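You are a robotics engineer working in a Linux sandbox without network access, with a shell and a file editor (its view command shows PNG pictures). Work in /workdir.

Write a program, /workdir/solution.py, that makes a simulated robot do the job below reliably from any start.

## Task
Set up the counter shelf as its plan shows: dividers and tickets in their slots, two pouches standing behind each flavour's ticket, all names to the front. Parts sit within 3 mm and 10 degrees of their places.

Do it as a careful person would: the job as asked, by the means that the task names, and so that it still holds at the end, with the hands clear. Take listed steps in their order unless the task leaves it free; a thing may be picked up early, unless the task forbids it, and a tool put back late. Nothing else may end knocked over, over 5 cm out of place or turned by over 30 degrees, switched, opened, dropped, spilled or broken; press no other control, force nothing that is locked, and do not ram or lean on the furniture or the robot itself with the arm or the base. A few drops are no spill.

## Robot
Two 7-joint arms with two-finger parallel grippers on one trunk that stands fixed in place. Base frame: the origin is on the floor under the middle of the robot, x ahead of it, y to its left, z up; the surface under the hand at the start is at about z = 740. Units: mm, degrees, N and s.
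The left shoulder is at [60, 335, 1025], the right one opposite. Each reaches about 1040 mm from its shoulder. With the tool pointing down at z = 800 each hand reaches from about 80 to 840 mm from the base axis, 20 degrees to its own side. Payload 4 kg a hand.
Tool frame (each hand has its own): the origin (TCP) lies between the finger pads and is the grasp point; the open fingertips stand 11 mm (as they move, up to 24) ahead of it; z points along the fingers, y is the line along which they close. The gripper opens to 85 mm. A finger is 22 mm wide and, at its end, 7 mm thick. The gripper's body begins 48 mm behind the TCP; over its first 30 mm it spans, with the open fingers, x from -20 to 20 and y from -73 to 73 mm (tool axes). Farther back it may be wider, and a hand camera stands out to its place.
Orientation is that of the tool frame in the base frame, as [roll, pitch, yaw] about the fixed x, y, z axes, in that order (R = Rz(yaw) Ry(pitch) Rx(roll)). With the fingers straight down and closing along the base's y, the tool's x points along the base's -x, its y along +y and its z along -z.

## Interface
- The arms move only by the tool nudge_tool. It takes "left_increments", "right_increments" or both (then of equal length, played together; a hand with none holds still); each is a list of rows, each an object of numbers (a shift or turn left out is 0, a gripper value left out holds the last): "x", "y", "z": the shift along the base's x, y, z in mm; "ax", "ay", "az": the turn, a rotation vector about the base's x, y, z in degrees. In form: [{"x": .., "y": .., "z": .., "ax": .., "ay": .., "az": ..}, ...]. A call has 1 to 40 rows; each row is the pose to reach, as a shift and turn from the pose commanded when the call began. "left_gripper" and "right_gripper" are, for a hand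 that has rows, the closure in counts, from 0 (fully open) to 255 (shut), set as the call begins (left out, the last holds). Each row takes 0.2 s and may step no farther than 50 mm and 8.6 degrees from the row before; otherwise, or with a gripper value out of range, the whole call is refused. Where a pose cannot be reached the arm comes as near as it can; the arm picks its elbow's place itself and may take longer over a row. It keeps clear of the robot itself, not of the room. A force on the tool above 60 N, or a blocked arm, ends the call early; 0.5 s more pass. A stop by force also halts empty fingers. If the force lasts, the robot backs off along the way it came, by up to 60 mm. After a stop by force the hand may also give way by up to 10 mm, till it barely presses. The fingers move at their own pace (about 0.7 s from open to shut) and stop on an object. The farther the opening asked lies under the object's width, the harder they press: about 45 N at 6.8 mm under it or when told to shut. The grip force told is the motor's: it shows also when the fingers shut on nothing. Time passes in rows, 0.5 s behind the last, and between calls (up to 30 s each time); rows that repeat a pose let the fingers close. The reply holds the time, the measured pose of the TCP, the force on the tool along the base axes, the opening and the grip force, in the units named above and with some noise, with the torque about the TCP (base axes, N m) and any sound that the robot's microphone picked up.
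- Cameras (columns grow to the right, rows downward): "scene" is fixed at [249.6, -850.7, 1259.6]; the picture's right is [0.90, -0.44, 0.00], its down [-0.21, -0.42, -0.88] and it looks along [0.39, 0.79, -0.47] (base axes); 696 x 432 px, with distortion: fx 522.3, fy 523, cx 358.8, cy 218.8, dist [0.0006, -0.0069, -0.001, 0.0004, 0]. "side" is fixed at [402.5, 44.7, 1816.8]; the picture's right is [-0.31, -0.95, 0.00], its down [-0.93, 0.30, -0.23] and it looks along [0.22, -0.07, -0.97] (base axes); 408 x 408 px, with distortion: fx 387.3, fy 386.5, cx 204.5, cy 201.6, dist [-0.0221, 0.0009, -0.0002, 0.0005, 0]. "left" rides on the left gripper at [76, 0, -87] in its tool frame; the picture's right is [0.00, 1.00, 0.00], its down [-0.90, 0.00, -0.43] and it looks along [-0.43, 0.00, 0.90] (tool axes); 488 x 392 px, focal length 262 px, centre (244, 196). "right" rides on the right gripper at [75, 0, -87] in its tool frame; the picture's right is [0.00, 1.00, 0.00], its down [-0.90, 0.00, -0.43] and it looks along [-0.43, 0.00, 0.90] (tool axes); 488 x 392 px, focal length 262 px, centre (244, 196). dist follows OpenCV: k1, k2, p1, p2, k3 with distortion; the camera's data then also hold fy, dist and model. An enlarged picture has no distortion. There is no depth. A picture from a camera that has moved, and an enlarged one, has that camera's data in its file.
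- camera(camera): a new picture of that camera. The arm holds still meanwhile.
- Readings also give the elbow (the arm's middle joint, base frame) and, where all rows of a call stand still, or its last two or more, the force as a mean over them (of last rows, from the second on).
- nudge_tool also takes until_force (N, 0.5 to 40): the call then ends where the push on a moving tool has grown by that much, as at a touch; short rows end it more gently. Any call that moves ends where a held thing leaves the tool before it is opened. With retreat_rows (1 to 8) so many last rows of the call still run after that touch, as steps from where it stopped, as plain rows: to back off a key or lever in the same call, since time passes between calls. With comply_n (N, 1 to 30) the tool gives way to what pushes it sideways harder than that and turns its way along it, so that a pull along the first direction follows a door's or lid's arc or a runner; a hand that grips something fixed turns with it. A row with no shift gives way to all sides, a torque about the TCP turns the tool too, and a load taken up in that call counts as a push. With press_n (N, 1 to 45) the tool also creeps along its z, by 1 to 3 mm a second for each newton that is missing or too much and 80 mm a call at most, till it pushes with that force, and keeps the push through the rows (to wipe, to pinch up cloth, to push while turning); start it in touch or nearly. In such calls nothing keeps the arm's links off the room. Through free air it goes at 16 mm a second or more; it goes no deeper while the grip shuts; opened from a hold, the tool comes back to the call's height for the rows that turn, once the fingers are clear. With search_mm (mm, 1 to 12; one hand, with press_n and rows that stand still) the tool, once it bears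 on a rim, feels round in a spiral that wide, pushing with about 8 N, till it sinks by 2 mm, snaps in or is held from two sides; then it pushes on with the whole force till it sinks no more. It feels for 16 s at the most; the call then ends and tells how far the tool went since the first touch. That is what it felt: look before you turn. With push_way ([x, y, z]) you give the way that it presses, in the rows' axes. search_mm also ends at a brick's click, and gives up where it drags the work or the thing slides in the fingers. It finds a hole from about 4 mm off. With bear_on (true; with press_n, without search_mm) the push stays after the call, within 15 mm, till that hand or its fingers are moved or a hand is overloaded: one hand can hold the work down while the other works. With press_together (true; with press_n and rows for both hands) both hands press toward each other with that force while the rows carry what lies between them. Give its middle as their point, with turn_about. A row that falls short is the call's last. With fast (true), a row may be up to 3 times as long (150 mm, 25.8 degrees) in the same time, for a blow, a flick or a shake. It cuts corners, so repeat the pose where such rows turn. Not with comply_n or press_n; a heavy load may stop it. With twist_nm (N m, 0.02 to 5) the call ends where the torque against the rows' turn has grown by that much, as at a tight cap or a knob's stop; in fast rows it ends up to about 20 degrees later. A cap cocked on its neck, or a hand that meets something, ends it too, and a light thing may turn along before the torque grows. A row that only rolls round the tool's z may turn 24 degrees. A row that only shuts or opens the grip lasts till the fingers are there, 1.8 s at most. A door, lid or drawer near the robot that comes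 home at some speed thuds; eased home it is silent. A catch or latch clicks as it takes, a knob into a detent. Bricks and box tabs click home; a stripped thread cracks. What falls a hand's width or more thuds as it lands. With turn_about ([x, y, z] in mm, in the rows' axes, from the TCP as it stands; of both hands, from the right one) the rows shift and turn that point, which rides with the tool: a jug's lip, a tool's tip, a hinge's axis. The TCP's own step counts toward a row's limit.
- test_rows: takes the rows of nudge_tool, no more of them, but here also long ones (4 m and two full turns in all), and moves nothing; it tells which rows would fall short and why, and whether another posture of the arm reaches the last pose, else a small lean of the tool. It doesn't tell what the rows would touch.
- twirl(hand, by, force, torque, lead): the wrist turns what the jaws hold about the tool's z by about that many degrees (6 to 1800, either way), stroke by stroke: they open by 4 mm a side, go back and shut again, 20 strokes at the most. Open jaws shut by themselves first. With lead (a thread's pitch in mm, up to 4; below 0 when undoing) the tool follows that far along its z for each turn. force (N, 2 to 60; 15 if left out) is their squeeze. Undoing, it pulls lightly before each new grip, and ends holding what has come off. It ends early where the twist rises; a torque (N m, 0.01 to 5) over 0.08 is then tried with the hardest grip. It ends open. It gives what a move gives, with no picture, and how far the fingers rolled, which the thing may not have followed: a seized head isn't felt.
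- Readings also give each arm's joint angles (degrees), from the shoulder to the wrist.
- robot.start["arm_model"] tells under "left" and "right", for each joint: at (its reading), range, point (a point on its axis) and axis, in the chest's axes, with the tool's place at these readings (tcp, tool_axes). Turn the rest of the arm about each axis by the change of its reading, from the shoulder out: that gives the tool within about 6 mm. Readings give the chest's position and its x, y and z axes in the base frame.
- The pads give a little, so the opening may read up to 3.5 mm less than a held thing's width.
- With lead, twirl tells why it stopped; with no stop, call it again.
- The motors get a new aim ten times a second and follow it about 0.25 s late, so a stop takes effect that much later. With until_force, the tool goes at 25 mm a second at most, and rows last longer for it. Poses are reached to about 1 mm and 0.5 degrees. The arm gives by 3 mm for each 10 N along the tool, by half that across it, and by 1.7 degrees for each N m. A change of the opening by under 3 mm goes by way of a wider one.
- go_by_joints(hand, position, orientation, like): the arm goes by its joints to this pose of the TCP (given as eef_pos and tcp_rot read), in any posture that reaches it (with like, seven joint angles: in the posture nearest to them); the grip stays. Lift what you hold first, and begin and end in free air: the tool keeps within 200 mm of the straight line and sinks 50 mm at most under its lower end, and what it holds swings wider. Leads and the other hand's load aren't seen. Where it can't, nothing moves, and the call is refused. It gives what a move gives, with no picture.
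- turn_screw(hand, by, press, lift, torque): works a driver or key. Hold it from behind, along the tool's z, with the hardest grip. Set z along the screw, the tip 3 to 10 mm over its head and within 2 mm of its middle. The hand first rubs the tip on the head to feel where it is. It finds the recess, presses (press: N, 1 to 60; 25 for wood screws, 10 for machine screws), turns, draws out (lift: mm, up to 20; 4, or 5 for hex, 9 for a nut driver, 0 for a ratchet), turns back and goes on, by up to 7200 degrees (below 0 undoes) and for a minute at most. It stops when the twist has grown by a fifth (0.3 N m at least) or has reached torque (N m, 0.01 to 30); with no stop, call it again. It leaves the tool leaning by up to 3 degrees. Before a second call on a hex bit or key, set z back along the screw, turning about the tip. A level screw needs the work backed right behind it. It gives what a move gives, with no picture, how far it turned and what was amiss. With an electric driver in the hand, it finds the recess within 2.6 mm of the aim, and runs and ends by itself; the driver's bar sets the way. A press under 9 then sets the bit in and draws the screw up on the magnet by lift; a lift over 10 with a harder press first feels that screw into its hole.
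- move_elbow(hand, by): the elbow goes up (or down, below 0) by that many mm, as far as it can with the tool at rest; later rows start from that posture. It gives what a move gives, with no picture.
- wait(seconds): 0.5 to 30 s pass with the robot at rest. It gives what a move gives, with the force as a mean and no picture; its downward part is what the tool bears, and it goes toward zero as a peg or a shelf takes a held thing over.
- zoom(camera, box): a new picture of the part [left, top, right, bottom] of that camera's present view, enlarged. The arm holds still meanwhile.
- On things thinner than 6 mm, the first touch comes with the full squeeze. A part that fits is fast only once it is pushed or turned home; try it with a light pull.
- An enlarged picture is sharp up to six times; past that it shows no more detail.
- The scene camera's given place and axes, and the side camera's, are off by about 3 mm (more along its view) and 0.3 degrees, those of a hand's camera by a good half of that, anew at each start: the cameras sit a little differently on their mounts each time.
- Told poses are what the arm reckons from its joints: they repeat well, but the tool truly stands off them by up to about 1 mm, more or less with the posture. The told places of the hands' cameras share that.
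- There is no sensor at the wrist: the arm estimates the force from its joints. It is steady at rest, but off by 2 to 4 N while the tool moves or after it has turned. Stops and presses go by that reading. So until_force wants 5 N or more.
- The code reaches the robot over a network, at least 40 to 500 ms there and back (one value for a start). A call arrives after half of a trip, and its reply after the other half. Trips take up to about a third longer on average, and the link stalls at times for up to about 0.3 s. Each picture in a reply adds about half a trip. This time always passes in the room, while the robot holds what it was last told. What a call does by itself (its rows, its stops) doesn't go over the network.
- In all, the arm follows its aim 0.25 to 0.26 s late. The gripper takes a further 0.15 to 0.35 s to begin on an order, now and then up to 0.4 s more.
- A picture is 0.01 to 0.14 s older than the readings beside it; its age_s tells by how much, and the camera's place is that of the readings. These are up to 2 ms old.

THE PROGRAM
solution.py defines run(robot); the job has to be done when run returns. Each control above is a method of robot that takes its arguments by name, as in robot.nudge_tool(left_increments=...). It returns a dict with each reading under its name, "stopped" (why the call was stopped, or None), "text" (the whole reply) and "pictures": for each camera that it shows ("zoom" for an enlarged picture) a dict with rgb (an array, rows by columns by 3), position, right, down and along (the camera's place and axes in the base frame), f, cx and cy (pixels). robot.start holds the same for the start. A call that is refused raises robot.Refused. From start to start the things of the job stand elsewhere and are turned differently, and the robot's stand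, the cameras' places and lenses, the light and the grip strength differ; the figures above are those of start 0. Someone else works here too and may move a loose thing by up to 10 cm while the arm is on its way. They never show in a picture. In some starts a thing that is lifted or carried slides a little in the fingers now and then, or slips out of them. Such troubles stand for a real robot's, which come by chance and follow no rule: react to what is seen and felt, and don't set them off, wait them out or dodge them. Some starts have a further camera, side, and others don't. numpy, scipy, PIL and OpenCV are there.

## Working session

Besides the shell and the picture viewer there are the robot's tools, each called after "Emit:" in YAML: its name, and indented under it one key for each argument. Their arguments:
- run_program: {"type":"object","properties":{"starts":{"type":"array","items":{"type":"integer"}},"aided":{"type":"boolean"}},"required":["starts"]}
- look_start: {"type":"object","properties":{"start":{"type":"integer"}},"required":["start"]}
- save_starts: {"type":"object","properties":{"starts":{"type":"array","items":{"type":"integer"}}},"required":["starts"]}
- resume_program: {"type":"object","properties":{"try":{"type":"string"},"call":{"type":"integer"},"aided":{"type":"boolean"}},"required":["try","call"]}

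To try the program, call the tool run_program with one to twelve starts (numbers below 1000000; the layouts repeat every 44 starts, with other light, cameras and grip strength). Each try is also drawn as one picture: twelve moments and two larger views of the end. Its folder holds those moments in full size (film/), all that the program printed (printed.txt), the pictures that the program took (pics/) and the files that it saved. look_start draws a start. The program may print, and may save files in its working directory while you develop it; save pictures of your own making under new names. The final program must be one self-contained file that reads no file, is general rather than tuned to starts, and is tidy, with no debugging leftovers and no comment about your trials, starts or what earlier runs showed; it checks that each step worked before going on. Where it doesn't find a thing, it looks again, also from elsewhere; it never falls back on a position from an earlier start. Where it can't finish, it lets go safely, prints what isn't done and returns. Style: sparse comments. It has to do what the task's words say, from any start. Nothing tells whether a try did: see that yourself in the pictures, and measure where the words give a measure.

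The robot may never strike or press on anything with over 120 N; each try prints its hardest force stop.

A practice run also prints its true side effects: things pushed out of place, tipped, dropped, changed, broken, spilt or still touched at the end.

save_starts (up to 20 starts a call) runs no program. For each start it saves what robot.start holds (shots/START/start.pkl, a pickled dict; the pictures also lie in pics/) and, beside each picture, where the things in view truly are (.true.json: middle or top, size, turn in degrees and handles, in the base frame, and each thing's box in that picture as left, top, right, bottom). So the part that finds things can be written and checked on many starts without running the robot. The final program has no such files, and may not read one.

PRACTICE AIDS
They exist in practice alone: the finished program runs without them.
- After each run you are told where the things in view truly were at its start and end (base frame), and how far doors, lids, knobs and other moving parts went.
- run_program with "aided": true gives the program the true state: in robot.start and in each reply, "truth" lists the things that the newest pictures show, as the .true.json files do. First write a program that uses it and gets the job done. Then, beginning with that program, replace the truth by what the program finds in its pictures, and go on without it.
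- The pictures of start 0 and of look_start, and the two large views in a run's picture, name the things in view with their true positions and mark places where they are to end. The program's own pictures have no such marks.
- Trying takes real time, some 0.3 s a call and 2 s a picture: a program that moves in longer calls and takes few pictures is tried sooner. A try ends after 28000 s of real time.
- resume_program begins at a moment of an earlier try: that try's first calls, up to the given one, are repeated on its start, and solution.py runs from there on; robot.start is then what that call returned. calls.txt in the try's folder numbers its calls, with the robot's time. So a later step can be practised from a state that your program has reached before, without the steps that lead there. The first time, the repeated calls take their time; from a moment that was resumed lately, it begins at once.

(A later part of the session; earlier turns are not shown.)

View /workdir/tmp/a.png

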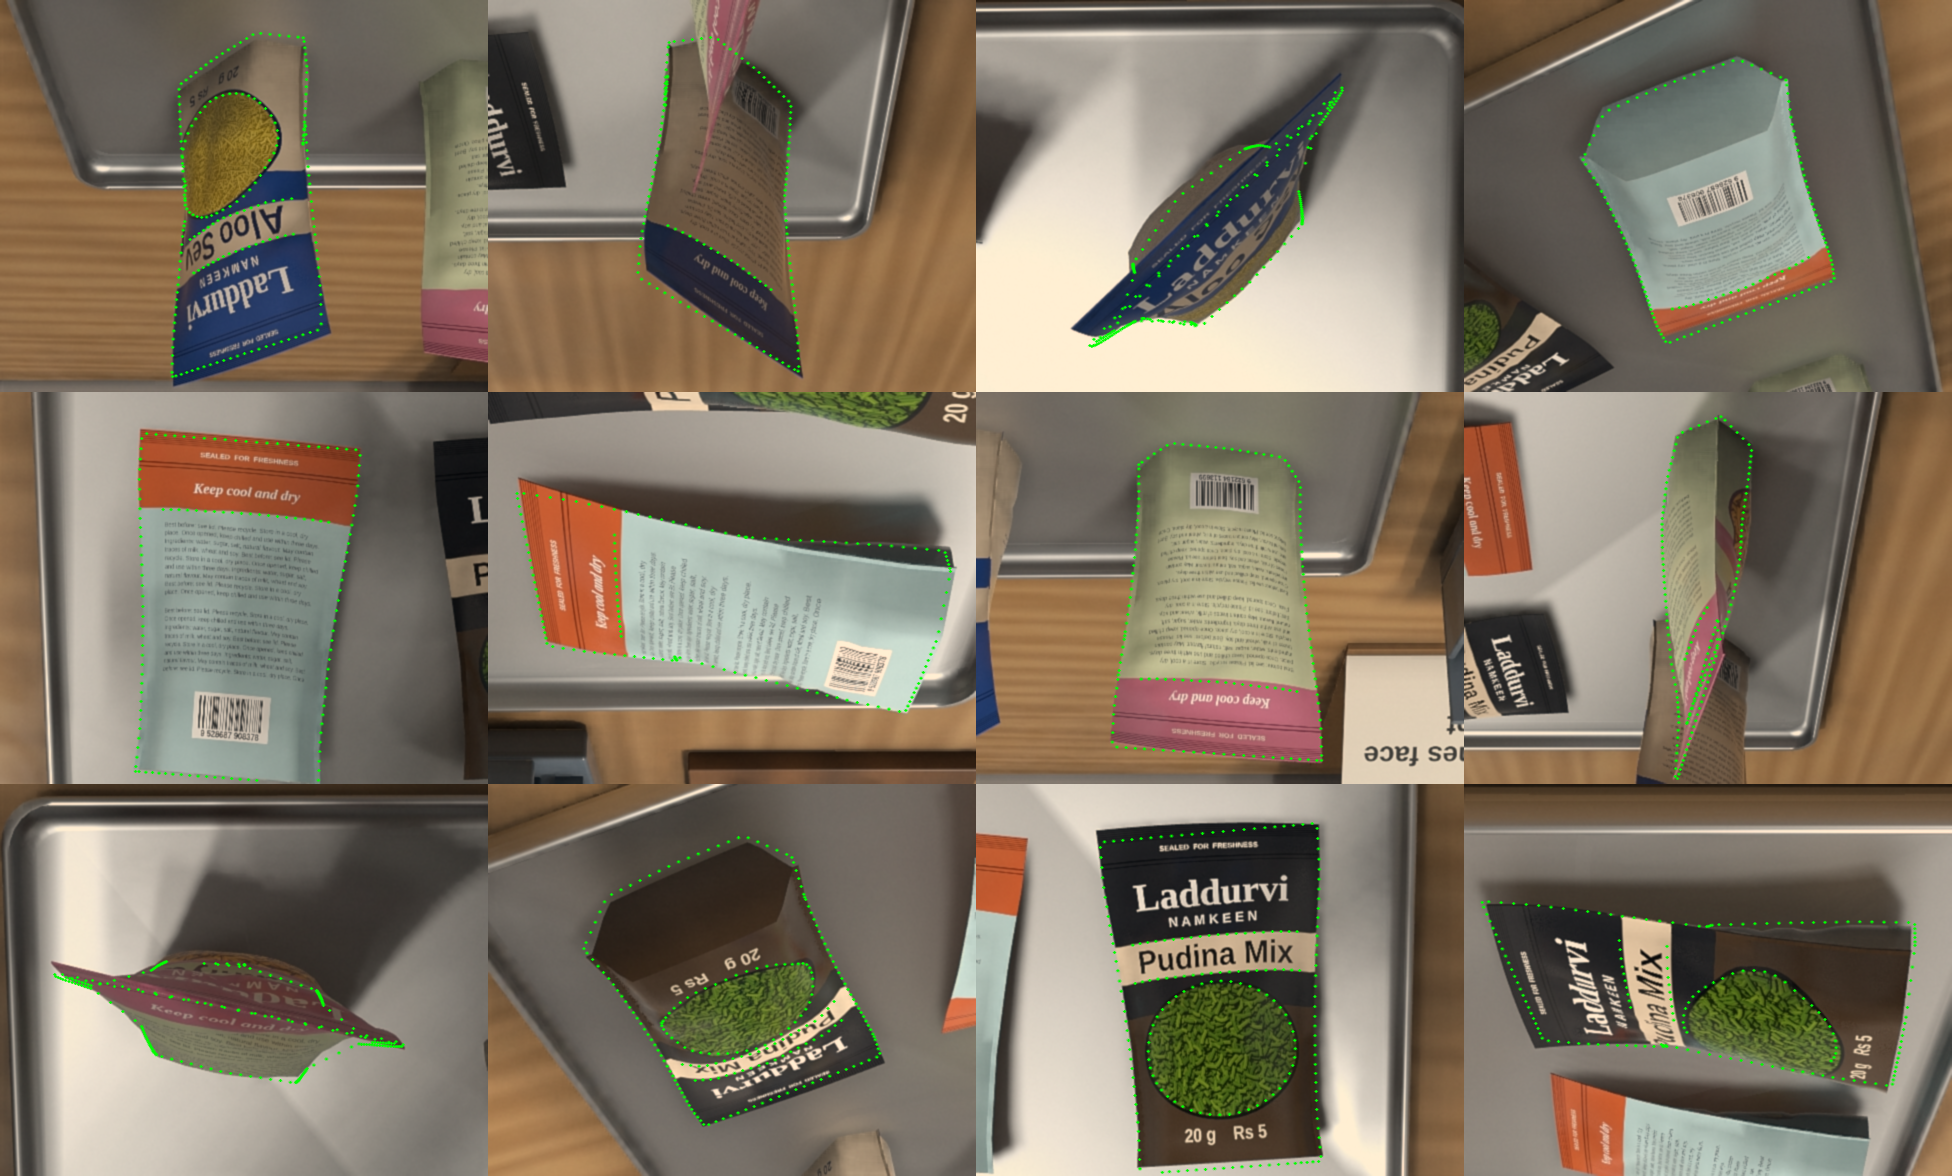

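```bash
cd /workdir/dev && ls -la . && cat build.py p1_geom.py p2_shapes.py colours.txt
```

```text
total 124
drwxr-xr-x 2 agent agent  4096 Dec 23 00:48 .
drwxr-xr-x 8 agent agent  4096 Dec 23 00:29 ..
-rw-r--r-- 1 agent agent  3659 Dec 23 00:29 base0.py
-rw-r--r-- 1 agent agent   190 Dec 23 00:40 build.py
-rw-r--r-- 1 agent agent   655 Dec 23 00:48 colours.txt
-rw-r--r-- 1 agent agent  1919 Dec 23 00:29 e1.py
-rw-r--r-- 1 agent agent  3271 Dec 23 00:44 e2.py
-rw-r--r-- 1 agent agent   862 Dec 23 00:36 fing.py
-rw-r--r-- 1 agent agent  3157 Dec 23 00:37 fing2.py
-rw-r--r-- 1 agent agent  1582 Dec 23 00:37 fing3.py
-rw-r--r-- 1 agent agent 25702 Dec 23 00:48 lib.py
-rw-r--r-- 1 agent agent  4962 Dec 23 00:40 p1_geom.py
-rw-r--r-- 1 agent agent 11534 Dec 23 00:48 p2_shapes.py
-rw-r--r-- 1 agent agent  8560 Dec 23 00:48 p3_vision.py
-rw-r--r-- 1 agent agent  4888 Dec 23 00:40 p4_arm.py
-rw-r--r-- 1 agent agent   635 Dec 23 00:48 t1.py
-rw-r--r-- 1 agent agent  2158 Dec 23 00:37 tri.py
-rw-r--r-- 1 agent agent  1217 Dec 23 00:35 u.py
-rw-r--r-- 1 agent agent  1116 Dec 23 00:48 v.py
import sys,os
os.chdir('/workdir/dev')
s=''.join(open(f).read() for f in sys.argv[2:]).replace('#COLOURS\n',open('colours.txt').read())
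open(sys.argv[1],'w').write(s); compile(s,'x','exec')
"""Sets up the counter shelf as its plan shows: dividers, then tickets, then pouches.

Poses are 4x4 matrices, in mm. A thing's own axes are x to the right as seen from its front,
y to its back and z up, from the middle of its foot.
"""
import itertools
from collections import namedtuple

import cv2
import numpy as np
from numpy.linalg import inv, norm
from scipy.spatial.transform import Rotation


# ---------------------------------------------------------------- geometry

def shift(x=0.0, y=0.0, z=0.0):
    pose = np.eye(4)
    pose[:3, 3] = x, y, z
    return pose


def turn(axes, degrees):
    pose = np.eye(4)
    pose[:3, :3] = Rotation.from_euler(axes, degrees, degrees=True).as_matrix()
    return pose


def motion(steps):
    """Poses from shifts and rotation vectors (..., 6)."""
    steps = np.asarray(steps, float)
    poses = np.tile(np.eye(4), steps.shape[:-1] + (1, 1))
    poses[..., :3, :3] = Rotation.from_rotvec(steps[..., 3:], degrees=True).as_matrix()
    poses[..., :3, 3] = steps[..., :3]
    return poses


def placed(pose, point):
    pose = pose.copy()
    pose[..., :3, 3] = point
    return pose


def apply(pose, points):
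    return np.asarray(points, float) @ pose[:3, :3].T + pose[:3, 3]


def unit(vectors):
    return vectors / np.maximum(norm(vectors, axis=-1, keepdims=True), 1e-9)


def dot(a, b):
    return (a * b).sum(-1)


def angle(a, b):
    return np.degrees(np.arccos(np.clip(dot(unit(a), unit(b)), -1, 1)))


def step_between(a, b):
    """Shift and rotation vector that take pose a to pose b."""
    spin = Rotation.from_matrix(b[:3, :3] @ a[:3, :3].T).as_rotvec(degrees=True)
    return np.r_[b[:3, 3] - a[:3, 3], spin]


def near(a, b, mm, degrees):
    step = step_between(a, b)
    return norm(step[:3]) <= mm and norm(step[3:]) <= degrees


UP = np.array([0.0, 0.0, 1.0])
CUBE = np.array(list(itertools.product((-1.0, 1.0), repeat=3)))


class Boxes:
    """Oriented boxes, for clearances and lines of sight."""

    def __init__(self, poses=(), halves=()):
        self.poses = np.reshape(poses, (-1, 4, 4))
        self.halves = np.reshape(halves, (-1, 3))

    @classmethod
    def spanning(cls, *spans):
        """From rows x0, x1, y0, y1, z0, z1."""
        spans = np.reshape(spans, (-1, 3, 2))
        return cls([shift(*span.mean(1)) for span in spans], np.ptp(spans, axis=2) / 2)

    def __add__(self, other):
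        return Boxes(np.r_[self.poses, other.poses], np.r_[self.halves, other.halves])

    def at(self, pose):
        return Boxes(pose @ self.poses, self.halves)

    def grown(self, mm):
        return Boxes(self.poses, self.halves + mm)

    def corners(self):
        local = CUBE * self.halves[:, None]
        return local @ self.poses[:, :3, :3].transpose(0, 2, 1) + self.poses[:, None, :3, 3]

    def extents(self):
        return dot(np.abs(self.poses[:, :3, :3]), self.halves[:, None])

    def gap(self, other, most=30.0):
        """Least clearance to the other boxes, by separating axes; below 0 they overlap."""
        offsets = other.poses[None, :, :3, 3] - self.poses[:, None, :3, 3]
        apart = (np.abs(offsets) - self.extents()[:, None] - other.extents()).max(2)
        i, j = np.nonzero(apart < most)
        if not len(i):
            return most
        a = self.poses[i, :3, :3].transpose(0, 2, 1)
        b = other.poses[j, :3, :3].transpose(0, 2, 1)
        crossed = np.cross(a[:, :, None], b[:, None]).reshape(-1, 9, 3) + 1e-6
        axes = np.concatenate([a, b, unit(crossed)], 1)
        gaps = np.abs(dot(axes, offsets[i, j][:, None]))
        for sides, halves in ((a, self.halves[i]), (b, other.halves[j])):
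            gaps -= dot(np.abs(axes @ sides.transpose(0, 2, 1)), halves[:, None])
        return min(most, gaps.max(1).min())

    def hit(self, origin, rays):
        """The multiple of each ray at which it first enters a box."""
        first = np.full(len(rays), np.inf)
        ways = unit(rays)
        for pose, half in zip(self.poses, self.halves):
            offset = pose[:3, 3] - origin
            beside = offset @ offset - half @ half
            close = np.nonzero(ways @ offset > (np.sqrt(beside) if beside > 0 else -np.inf))[0]
            if len(close):
                scale = 1 / (rays[close] @ pose[:3, :3] + 1e-12)
                middle, spread = offset @ pose[:3, :3] * scale, half * np.abs(scale)
                enter, leave = (middle - spread).max(1), (middle + spread).min(1)
                met = (enter < leave) & (enter > 0)
                first[close[met]] = np.minimum(first[close[met]], enter[met])
        return first


def bar(start, end, half_x, half_y):
    """A box round the line between two points."""
    start, end = np.asarray(start, float), np.asarray(end, float)
    z = unit(end - start)
    y = unit(np.cross(z, [1, 0, 0]))
    pose = shift(*(start + end) / 2)
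    pose[:3, :3] = np.c_[np.cross(y, z), y, z]
    return Boxes([pose], [half_x, half_y, norm(end - start) / 2 + half_y])


# ---------------------------------------------------------------- models of the things

Design = namedtuple('Design', 'band front back disc')
FLAVOURS = {
    'aloo sev': Design('blue', 'beige', 'beige', 'yellow'),
    'ratlami sev': Design('orange', 'sky', 'sky', 'gold'),
    'gathiya': Design('pink', 'sage', 'sage', 'gold'),
    'pudina mix': Design('black', 'brown', 'beige', 'green'),
}

# Mean and spread of log brightness, redness and yellowness, in pictures balanced on the table.
COLOURS = {
#COLOURS
}
INK = {name: index for index, name in enumerate(COLOURS)}

ROW_X = (-135, -45, 45, 135)
DIVIDER_X = (-90, 0, 90)
DIVIDER_Y, TICKET_Y = 9.0, -56.0
BACK_CELL_Y, FRONT_CELL_Y = 28.7, -19.8
SHELF_Z = 14.0
POUCH_HEIGHT = 104.5

Grasp = namedtuple('Grasp', 'tool width opening cost')
Outline = namedtuple('Outline', 'points tangents normals beyond inks')
Skin = namedtuple('Skin', 'points normals areas inks')


def fingertip(width):
    """How far the fingertips stand ahead of the TCP at an opening."""
    return np.sqrt(57 ** 2 - (width / 2 - 6) ** 2) - 32.7


def hand_boxes(width):
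    half, tip = width / 2, fingertip(width)
    crank = (0, 56 + 0.3 * half - 0.0037 * half ** 2, -62 - 0.6 * half)
    finger = Boxes.spanning((-11, 11, 0, 7, -38, 0), (-8, 8, 7, 13.5, -38, -6),
                            (-15, 15, 0, 13, -47, -34), (-13, 13, 13, 31, -52, -39))
    finger = (finger.at(shift(0, half, tip)) + bar((0, half + 7, tip - 46), (0, 13, -73), 19, 6)
              + bar((0, half + 25, tip - 46), crank, 14, 6) + bar(crank, (0, 31, -80), 6, 6))
    body = Boxes.spanning((-38, 38, -17, 17, -90, -52), (-20, 20, -42, 42, -95, -62),
                          (-39, 39, -39, 39, -250, -90), (-57, -32, -22, 22, -122, -74),
                          (60, 100, -17, 17, -117, -74), (35, 80, -48, 48, -170, -130),
                          (-48, 48, -48, 48, -355, -250))
    return finger + finger.at(turn('z', 180)) + body


def grasps_at(point, closing, approach, depth, width, opening, cost):
    """Both grasps whose fingertips reach by depth past the point."""
    found = []
    for y in (np.array(closing, float), -np.array(closing, float)):
        tool = shift(*(point + (depth - fingertip(width)) * approach))
        tool[:3, :3] = np.c_[np.cross(y, approach), y, approach]
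        found.append(Grasp(tool, width, opening, cost))
    return found


def slanted(axis, degrees):
    return -turn(axis, degrees)[:3, 2]


def loft(rings):
    """The faces of a solid, from its counter-clockwise sections, lowest first."""
    rings = np.asarray(rings, float)
    faces = [rings[0][::-1], rings[-1]]
    for low, high in zip(rings, rings[1:]):
        faces += [np.array([low[k - 1], low[k], high[k], high[k - 1]]) for k in range(len(low))]
    return faces


def block(x0, x1, y0, y1, z0, z1):
    return loft([[(x0, y0, z), (x1, y0, z), (x1, y1, z), (x0, y1, z)] for z in (z0, z1)])


def area_vector(face):
    return np.cross(face, np.roll(face, -1, 0)).sum(0) / 2


def spaced(length, spacing):
    count = max(1, round(length / spacing))
    return (np.arange(count) + 0.5) / count


class Shape:
    """What is known of a kind of thing: its boxes, outline, coloured skin and grasps."""
    spacing, hollow, grasps = 3.0, False, ()
    twins = (np.eye(4),)

    def __init__(self, spans, solids=None, prints=()):
        self.boxes = Boxes.spanning(*spans)
        corners = self.boxes.corners().reshape(-1, 3)
        self.middle = (corners.min(0) + corners.max(0)) / 2
        solids = solids or [block(*span) for span in spans]
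        self.vertices = np.unique(np.vstack([face for solid in solids for face in solid]), axis=0)
        self.outline = self.sample_edges(solids, prints)
        self.skin = self.sample_faces([face for solid in solids for face in solid])

    def ink(self, point, normal):
        raise NotImplementedError

    def sample_edges(self, solids, prints):
        edges = [(a, b, normal, -normal) for a, b, normal in prints]
        for solid in solids:
            sides = {(tuple(a), tuple(b)): unit(area_vector(face))
                     for face in solid for a, b in zip(np.roll(face, 1, 0), face)}
            edges += [(np.array(a), np.array(b), sides[a, b], sides[b, a]) for a, b in sides]
        rows = []
        for a, b, normal, beyond in edges:
            tangent = unit(b - a)
            inward = np.cross(normal, tangent)
            for point in a + np.outer(spaced(norm(b - a), self.spacing), b - a):
                rows.append((point, tangent, normal, beyond, INK[self.ink(point + inward, normal)]))
        return Outline(*map(np.array, zip(*rows)))

    def sample_faces(self, faces):
        rows = []
        for face in faces:
            for k in range(len(face) // 2 - 1):
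                a, b, c, d = quad = face[[k, k + 1, -k - 2, -k - 1]]
                area = area_vector(quad)
                cells = list(itertools.product(spaced(norm(b - a), 2 * self.spacing),
                                               spaced(norm(c - b), 2 * self.spacing)))
                for u, v in cells if norm(area) > len(cells) * self.spacing ** 2 / 2 else ():
                    point = (a + u * (b - a)) * (1 - v) + (d + u * (c - d)) * v
                    rows.append((point, unit(area), norm(area) / len(cells),
                                 INK[self.ink(point, unit(area))]))
        return Skin(*map(np.array, zip(*rows)))


class Fixture(Shape):
    spacing, hollow = 5.0, True

    def __init__(self, colour, spans):
        self.colour = colour
        super().__init__(spans)

    def ink(self, point, normal):
        return self.colour


def frame_shape():
    spans = [(-183, 183, -64, 64, 0, SHELF_Z), (-183, 183, 61, 64, SHELF_Z, 74.5),
             (-183, -180, -46, 61, SHELF_Z, 48), (180, 183, -46, 61, SHELF_Z, 48)]
    for x in ROW_X:
        spans.append((x - 34, x + 34, TICKET_Y - 5.3, TICKET_Y + 5.3, SHELF_Z, 25.5))
        spans += [(x - 34, x + 34, y - 2, y + 2, SHELF_Z, 21.5) for y in (-44, 4.4, 53)]
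    for x in DIVIDER_X:
        spans += [(x - 5.3, x + 5.3, *ends, SHELF_Z, 27.5) for ends in ((-46.5, -26.5), (42, 61))]
    return Fixture('slate', spans)


def tray_shape():
    return Fixture('steel', [(-110, 110, -125, 125, 2, 4), (-111, -105, -120, 120, 4, 11),
                             (105, 111, -120, 120, 4, 11), (-105, 105, -126, -120, 4, 11),
                             (-105, 105, 120, 126, 4, 11)])


def rack_shape():
    spans = [(-160, 160, -55, 55, 0, 8)]
    spans += [(x - 5, x + 5, -30, 30, 8, 18) for x in (-36, 0, 36)]
    spans += [(x - 24, x + 24, y - 5, y + 5, 8, 18) for x in (-115, 115) for y in (-24, 24)]
    return Fixture('walnut', spans)


class Plate(Shape):
    """A divider or, with a price label on its front, a ticket."""
    spacing, seating_force = 2.0, 10
    stances = (np.eye(4), turn('x', 90), turn('x', -90))

    def __init__(self, length, colour, labelled):
        self.colour, self.labelled = colour, labelled
        label = np.array([(-17, -1.5, 4), (17, -1.5, 4), (17, -1.5, 19), (-17, -1.5, 19)])
        prints = [(a, b, np.array([0, -1.0, 0])) for a, b in zip(np.roll(label, 1, 0), label)]
        super().__init__([(-length / 2, length / 2, -1.5, 1.5, 0, 36)],
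                         prints=prints if labelled else ())
        if not labelled:
            self.twins = [shift(z=18) @ turn('xz', flips) @ shift(z=-18)
                          for flips in itertools.product((0, 180), repeat=2)]
        self.grasps = []
        for lean in range(-40, 41, 5):
            self.grasps += grasps_at(np.array([0, 0, 28 + abs(lean) / 10]), (0, 1, 0),
                                     slanted('y', lean), 9, 3, 20, (lean / 25) ** 2)

    def ink(self, point, normal):
        on_label = self.labelled and normal[1] < -0.5 and abs(point[0]) < 17 and 4 < point[2] < 19
        return 'yellow' if on_label else self.colour


class Pouch(Shape):
    seating_force = 6
    stances = (np.eye(4), turn('x', 98), turn('x', -98))
    LEVELS = (0, 15, 32, 50, 66, 80, 92, POUCH_HEIGHT)
    HALF_WIDTHS = (29, 28.5, 29, 30, 31.5, 33, 34, 34)
    HALF_DEPTHS = (13.8, 14, 13.5, 11.5, 8.5, 4.5, 0.6, 0.3)

    def __init__(self, design):
        self.design = design
        rings = []
        for z, half in zip(self.LEVELS, self.HALF_WIDTHS):
            xs = np.array([-half, -19.5, 0, 19.5, half])
            rings.append([self.surface(x * -side, z, side) for side in (-1, 1) for x in xs])
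        across = np.array([-27, -19.5, 0, 19.5, 27])
        around = np.linspace(0, 2 * np.pi, 25)
        lines = [(1, [(-x, 81.5) for x in across]), (-1, [(x, 71.5) for x in across]),
                 (-1, [(x, 59.5) for x in across]),
                 (-1, np.c_[23 * np.cos(around), 36.5 + 20.5 * np.sin(around)])]
        prints = []
        for side, line in lines:
            points = [self.surface(x, z, side) for x, z in line]
            prints += [(a, b, unit(np.array([(a[0] + b[0]) / 100, side, 0.1])))
                       for a, b in zip(points, points[1:])]
        super().__init__([(-30, 30, -14, 14, 0, 45), (-31.5, 31.5, -11.5, 11.5, 45, 66),
                          (-33, 33, -7.5, 7.5, 66, 84), (-34, 34, -2.5, 2.5, 84, POUCH_HEIGHT)],
                         [loft(rings)], prints)
        self.grasps = []
        for lean in range(-50, 51, 10):
            self.grasps += grasps_at(np.array([0, 0, 96]), (0, 1, 0), slanted('y', lean),
                                     5, 8, 30, 0.3 + (lean / 30) ** 2)
        for lean in range(-80, 81, 5):
            height = np.interp(abs(lean), (30, 70), (85, 52))
            width = 2 * np.interp(height + 8, self.LEVELS, self.HALF_WIDTHS)
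            self.grasps += grasps_at(np.array([0, 0, height]), (1, 0, 0), slanted('x', lean),
                                     np.interp(abs(lean), (30, 60), (9, 4)), width, width + 12,
                                     (lean / 60) ** 2)

    def surface(self, x, z, side):
        half = np.interp(z, self.LEVELS, self.HALF_WIDTHS)
        shoulder = np.interp(z, (0, 40), (0.93, 0.7))
        depth = np.interp(z, self.LEVELS, self.HALF_DEPTHS)
        bulge = max(0.3, depth * np.interp(abs(x), (0, 19.5, half), (1, shoulder, 0)))
        return np.array([x, side * bulge, z])

    def ink(self, point, normal):
        x, _, z = point
        if normal[1] > 0:
            return self.design.band if z > 81.5 else self.design.back
        if np.hypot(x / 23, (z - 36.5) / 20.5) < 1:
            return self.design.disc
        if 59.5 < z < 71.5:
            return self.design.back
        return self.design.band if z > 49 else self.design.front


class Pads(Shape):
    """The grey sides of the open finger pads, in the tool's frame."""
    spacing = 1.3
    INNER, OUTER, HEEL, TIP = 44.15, 49.45, -26.3, 8.7

    def __init__(self):
        prints = []
        for y0, y1 in ((self.INNER, self.OUTER), (-self.OUTER, -self.INNER)):
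            strip = np.array([(11, y0, self.HEEL), (11, y1, self.HEEL),
                              (11, y1, self.TIP), (11, y0, self.TIP)])
            prints += [(a, b, np.array([1.0, 0, 0])) for a, b in zip(np.roll(strip, 1, 0), strip)]
        self.outline = self.sample_edges((), prints)

    def ink(self, point, normal):
        return 'pad'


class Thing:
    def __init__(self, name, shape, pose):
        self.name, self.shape, self.pose = name, shape, pose

    def boxes(self):
        return self.shape.boxes.at(self.pose)

    def middle(self):
        return apply(self.pose, self.shape.middle)
    'wood': (4.85,.23,.33,.2,.04,.03),
    'slate': (4.4,-.15,-.15,.35,.08,.05),
    'steel': (4.85,0,-.02,.3,.05,.04),
    'walnut': (4.5,.2,.15,.3,.08,.04),
    'white': (5.2,.03,.05,.35,.06,.03),
    'black': (3.7,-.02,-.04,.3,.08,.06),
    'blue': (4.5,-.5,-.55,.3,.25,.12),
    'orange': (4.7,.7,.45,.3,.2,.12),
    'pink': (4.9,.5,-.3,.3,.15,.08),
    'beige': (5.1,.08,.14,.3,.06,.04),
    'sky': (5.2,-.13,-.03,.3,.06,.04),
    'sage': (5.1,-.05,.15,.3,.06,.04),
    'brown': (4.,.2,.2,.3,.08,.06),
    'yellow': (4.7,.1,.9,.3,.25,.1),
    'gold': (4.7,.3,.8,.3,.25,.1),
    'green': (4.1,-.3,.6,.35,.25,.12),
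    'pad': (4.5,.02,.02,.3,.06,.05),
```

```bash
cd /workdir/dev && cat p3_vision.py p4_arm.py
```

```text
# ---------------------------------------------------------------- vision

WOOD = np.array([150, 116, 80], np.float32)
Fit = namedtuple('Fit', 'pose support count')


def tints(rgb):
    red, green, blue = np.moveaxis(np.log(rgb + 12), -1, 0)
    return np.stack([np.log(rgb.mean(-1) + 12), red - green, green - blue], -1)


def likeness(rgb):
    """How likely each colour is under each ink (last axis)."""
    light, red, yellow = np.moveaxis(tints(rgb), -1, 0)[..., None]
    light_0, red_0, yellow_0, *spreads = np.array(list(COLOURS.values()), np.float32).T
    hue = np.arctan2(yellow_0, red_0)
    red, yellow = red - red_0, yellow - yellow_0
    offsets = (light - light_0, red * np.cos(hue) + yellow * np.sin(hue),
               yellow * np.cos(hue) - red * np.sin(hue))
    distance = sum((offset / spread) ** 2 for offset, spread in zip(offsets, spreads))
    return (1 + distance / 5) ** -4 * np.sqrt(5e-4 / np.prod(spreads, 0))


class View:
    """A picture with its camera's pose and the parts of the robot that may hide things."""

    def __init__(self, picture, pose, gain, robot, doubt):
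        self.rgb = cv2.GaussianBlur(picture['rgb'].astype(np.float32) * gain, (0, 0), 0.7)
        self.pose, self.robot, self.doubt = pose, robot, doubt
        self.focal, self.centre = picture['f'], np.array([picture['cx'], picture['cy']]) - 0.5
        self.size = np.array(self.rgb.shape[1::-1])

    @property
    def eye(self):
        return self.pose[:3, 3]

    def project(self, points):
        local = (points - self.eye) @ self.pose[:3, :3]
        depth = np.maximum(local[..., 2], 1)
        return local[..., :2] / depth[..., None] * self.focal + self.centre, depth

    def rays(self, pixels):
        return np.c_[(pixels - self.centre) / self.focal, np.ones(len(pixels))] @ self.pose[:3, :3].T

    def contains(self, pixels):
        return ((pixels >= 3) & (pixels < self.size - 4)).all(-1)

    def sample(self, pixels):
        flat = pixels.astype(np.float32).reshape(len(pixels), -1, 2)
        found = cv2.remap(self.rgb, flat, None, cv2.INTER_LINEAR, borderMode=cv2.BORDER_REPLICATE)
        return found.reshape(pixels.shape[:-1] + (3,))

    def sees(self, points, cover):
        seen = self.contains(self.project(points)[0])
        seen[seen] = (self.robot + cover).hit(self.eye, points[seen] - self.eye) > 1
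        return seen

    def visible_outline(self, shape, pose, cover):
        outline = shape.outline
        sight = unit(apply(inv(pose), self.eye) - outline.points)
        printed = dot(outline.normals, outline.beyond) < -0.99
        chosen = np.nonzero((dot(outline.normals, sight) > 0.3 * printed)
                            & (dot(outline.beyond, sight) <= 0))[0]
        if shape.hollow:
            cover = cover + shape.boxes.at(pose).grown(-0.2)
        return chosen[self.sees(apply(pose, outline.points[chosen]), cover)]

    def find_edges(self, shape, pose, chosen, reach):
        """For outline points: the plane through the eye and the edge seen near each, and its worth."""
        outline, each = shape.outline, np.arange(len(chosen))
        points = apply(pose, outline.points[chosen])
        pixels, depth = self.project(points)
        along = unit(self.project(points + outline.tangents[chosen] @ pose[:3, :3].T)[0] - pixels)
        stride = np.clip(reach * self.focal / depth / 12, 0.6, 4)[:, None]
        outward = np.c_[-along[:, 1], along[:, 0]] * stride
        across = pixels[:, None] + np.arange(-17, 18)[:, None] * outward[:, None]
        beside = np.arange(-2, 3)[:, None] * (along * np.maximum(stride, 1))[:, None, None]
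        profile = self.sample(across[:, :, None] + beside).mean(2)

        before, after = profile[:, 2:-6] + profile[:, 3:-5], profile[:, 5:-3] + profile[:, 6:-2]
        change = (after - before) / ((after + before) / 2 + 50)
        grey = change.mean(-1)
        contrast = np.sqrt(grey ** 2 + 3 * ((change - grey[..., None]) ** 2).sum(-1))
        slope = norm(after - before, axis=-1)

        alike = likeness(profile)
        own = np.sqrt(alike[each, :, outline.inks[chosen]] / (alike.max(-1) + 0.003))
        own = (own[:, :-3] + own[:, 1:-2] + own[:, 2:-1] + own[:, 3:]) / 4
        inside, outside = own[:, :-7], own[:, 7:]
        worth = np.tanh(np.maximum(contrast[:, 1:-1] - 0.02, 0) / 0.13)
        worth *= 0.1 + 0.4 * inside + 0.6 * np.maximum(inside - outside, 0)
        worth *= (slope[:, 1:-1] >= slope[:, :-2]) & (slope[:, 1:-1] >= slope[:, 2:])
        mm = np.arange(-12, 13) * stride * (depth / self.focal)[:, None]
        best = (worth * np.exp(-0.7 * (mm / reach) ** 2)).argmax(1)
        left, peak, right = (slope[each, best + k] for k in range(3))
        offset = best - 12 + np.clip((right - left) / (4 * peak - 2 * left - 2 * right + 1e-6), -1, 1)
        pixels = pixels + offset[:, None] * outward
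        planes = unit(np.cross(self.rays(pixels), self.rays(pixels + 10 * along)))
        return planes, worth[each, best], depth / self.focal


def fit_outline(views, shape, start, cover, freedom, axes=None, reaches=(6, 4, 2.5, 1.5, 1.5)):
    """Moves a shape onto the edges in the views; freedom is its expected play along and about the axes."""
    if axes is None:
        axes = shift(*apply(start, shape.middle))
    stiffness = np.diag(1 / np.square(freedom))
    step, pose, back = np.zeros(6), start, inv(axes)
    for reach in reaches:
        found = []
        for view in views:
            chosen = view.visible_outline(shape, pose, cover)
            if len(chosen):
                planes, worth, grain = view.find_edges(shape, pose, chosen, reach)
                trust = 1 / (1 + 4 * grain ** 2 + view.doubt ** 2 * len(chosen) / 8)
                found.append((shape.outline.points[chosen], planes, planes @ view.eye, worth, grain, trust))
        if not found:
            return Fit(start, 0.0, 0)
        model, planes, levels, worth, grain, trust = map(np.concatenate, zip(*found))
        for scale in (reach, reach / 2, reach / 3, reach / 3):
            points = apply(pose, model)
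            misses = dot(points, planes) - levels
            normals = planes @ axes[:3, :3]
            slopes = np.c_[normals, np.radians(np.cross(apply(back, points) - step[:3], normals))]
            weighted = slopes.T * trust * worth / (1 + (misses / (scale + grain / 2)) ** 2) ** 2
            step -= np.linalg.solve(weighted @ slopes + stiffness, weighted @ misses + stiffness @ step)
            pose = axes @ motion(step) @ back @ start
    misses = dot(apply(pose, model), planes) - levels
    agreeing = np.minimum(worth / 0.35, 1) * np.exp(-(misses / (1.1 + grain)) ** 2)
    return Fit(pose, agreeing.mean(), len(model))


class Evidence:
    """For each pixel of a view and each ink: how much better it explains the pixel than the fixtures do."""

    def __init__(self, view, fixtures, cover):
        self.view = view
        self.columns, rows = view.size // 2
        pixels = np.mgrid[:rows, :self.columns].reshape(2, -1)[::-1].T * 2 + 0.5
        self.rays = view.rays(pixels)
        self.ground, behind = np.full(len(pixels), np.inf), np.full(len(pixels), INK['steel'])
        for fixture in fixtures:
            depth = fixture.boxes().hit(view.eye, self.rays)
            behind[depth < self.ground] = INK[fixture.shape.colour]
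            self.ground = np.minimum(self.ground, depth)
        self.free = self.ground + 6
        self.hide(view.robot + cover)
        small = cv2.resize(view.rgb[:2 * rows, :2 * self.columns], None, fx=0.5, fy=0.5)
        alike = likeness(small.reshape(-1, 3))
        rival = alike[np.arange(len(pixels)), behind] + 0.12 * alike.max(1) + 0.003
        self.gains = np.clip(np.log((alike + 0.002) / rival[:, None]), -2, 2) / 2

    def hide(self, boxes):
        self.free = np.minimum(self.free, boxes.hit(self.view.eye, self.rays))

    def score(self, skin, poses):
        """The evidence for a skin at each pose, and the area seen."""
        turns = poses[:, :3, :3].transpose(0, 2, 1)
        points = skin.points @ turns + poses[:, None, :3, 3]
        pixels, depth = self.view.project(points)
        seen = self.view.contains(pixels)
        cells = ((pixels + 0.5) / 2).astype(int)
        cells = (cells[..., 1] * self.columns + cells[..., 0]) * seen
        sight = turns @ unit(self.view.eye - points.mean(1))[..., None]
        areas = np.maximum(sight[..., 0] @ skin.normals.T, 0) * skin.areas
        areas *= seen & (depth < self.free[cells])
        return dot(areas, self.gains[cells, skin.inks]), areas.sum(1)


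# ---------------------------------------------------------------- arms

FORWARD = turn('x', 180)
UPPER_ARM, FOREARM, WRIST_TO_TCP = 421.0, 314.4, 309.5


class Setback(Exception):
    """A step didn't work as planned."""


def swing_and_twist(pose):
    """The tool's lean from straight down, and its turn from having the camera ahead."""
    z = pose[:3, 2]
    swing = unit(np.cross(-UP, z)) * angle(-UP, z)
    x = Rotation.from_rotvec(-swing, degrees=True).apply(pose[:3, 0])
    return swing, np.degrees(np.arctan2(x[1], x[0]))


class Arm:
    def __init__(self, rig, name):
        self.rig, self.name = rig, name
        self.side = 1 if name == 'left' else -1
        start = rig.reading
        shoulder = np.array(start['arm_model'][name]['point'][1])
        self.shoulder = start['chest position'] + shoulder @ np.array(start['chest axes'])
        self.load = self.hold = None

    def read(self, what):
        return np.array(self.rig.reading[f'{self.name}_{what}'])

    @property
    def pose(self):
        return shift(*self.read('eef_pos')) @ turn('xyz', self.read('tcp_rot'))

    @property
    def width(self):
        return float(self.read('gripper_width'))

    def boxes(self):
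        wrist, elbow = apply(self.pose, (0, 0, -WRIST_TO_TCP)), self.read('elbow')
        return (hand_boxes(self.width).at(self.pose) + bar(wrist, elbow, 48, 48)
                + bar(elbow, self.shoulder, 50, 50))

    def strain(self, poses):
        """How near poses take the arm to the ends of its joints; inf where beyond."""
        x, z = poses[..., :3, 0], poses[..., :3, 2]
        line = poses[..., :3, 3] - WRIST_TO_TCP * z - self.shoulder
        reach, way = norm(line, axis=-1, keepdims=True), unit(line)
        along = (UPPER_ARM ** 2 - FOREARM ** 2 + reach ** 2) / (2 * reach)
        rise = np.sqrt(np.maximum(UPPER_ARM ** 2 - along ** 2, 0))
        forearm = unit(line - along * way - rise * unit(UP - way * way[..., 2:]))
        bend = angle(forearm, z)
        roll = angle(forearm - z * dot(forearm, z)[..., None], x)
        level_x = x - (z - UP) * x[..., 2:] / np.minimum(z[..., 2:] - 1, -0.1)
        twist = np.abs(np.degrees(np.arctan2(level_x[..., 1], level_x[..., 0])))
        total = 0
        for value, easy, end in ((reach[..., 0], 670, 729), (reach[..., 0], 380, 280),
                                 (bend, 95, 113), (bend, 45, 16), (roll, 115, 160),
                                 (twist, 130, 160)):
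            used = np.maximum((value - easy) / (end - easy), 0)
            total = total + np.where(used > 1, np.inf, 2 * used ** 2)
        return total

    def glide(self, poses, mm=40.0, degrees=7.5):
        """Evenly spaced poses along the legs between poses, without the first."""
        marks = []
        for pose in poses:
            swing, twist = swing_and_twist(pose)
            cut = -180 - 12 * self.side
            marks.append(np.r_[pose[:3, 3], swing, (twist - cut) % 360 + cut])
        path = []
        for a, b in zip(marks, marks[1:]):
            leg = b - a
            count = int(max(norm(leg[:3]) / mm, (norm(leg[3:6]) + abs(leg[6])) / degrees)) + 1
            for mark in np.linspace(a, b, count + 1)[1:]:
                path.append(motion(mark[:6]) @ turn('z', mark[6]) @ FORWARD)
        return path

    def rows(self, path):
        keys, here = ('x', 'y', 'z', 'ax', 'ay', 'az'), self.pose
        rows = [dict(zip(keys, step_between(here, pose).round(3).tolist())) for pose in path]
        return {f'{self.name}_increments': rows}

    def can_follow(self, poses):
        path = self.glide([self.pose, *poses], 400, 30)
        try:
            return 'every row is in reach' in self.rig.robot.test_rows(**self.rows(path))['text']
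        except self.rig.robot.Refused:
            return False

    def follow(self, poses, mm=40.0, **options):
        """Moves through the poses; tells why it was stopped, if it was."""
        path = self.glide([self.pose, *poses], mm)
        while path:
            self.rig.call('nudge_tool', **self.rows(path[:40]), **options)
            if self.rig.reading['stopped']:
                return self.rig.reading['stopped']
            if not near(self.pose, path[:40][-1], 8, 4):
                return 'the arm fell short'
            path = self.glide([self.pose, path[40]], mm) + path[41:] if path[40:] else []
        return None

    def go(self, *poses, **options):
        stopped = self.follow(poses, **options)
        if stopped:
            raise Setback(f'{self.name} hand: {stopped}')

    def settle(self, pose):
        for _ in range(3):
            if not near(self.pose, pose, 0.4, 0.25):
                self.go(pose, mm=15)

    def set_opening(self, width):
        counts = int(np.clip(round((85.2 - width) / 0.336), 0, 255))
        self.rig.call('nudge_tool', **self.rows([self.pose] * 2), **{f'{self.name}_gripper': counts})
```

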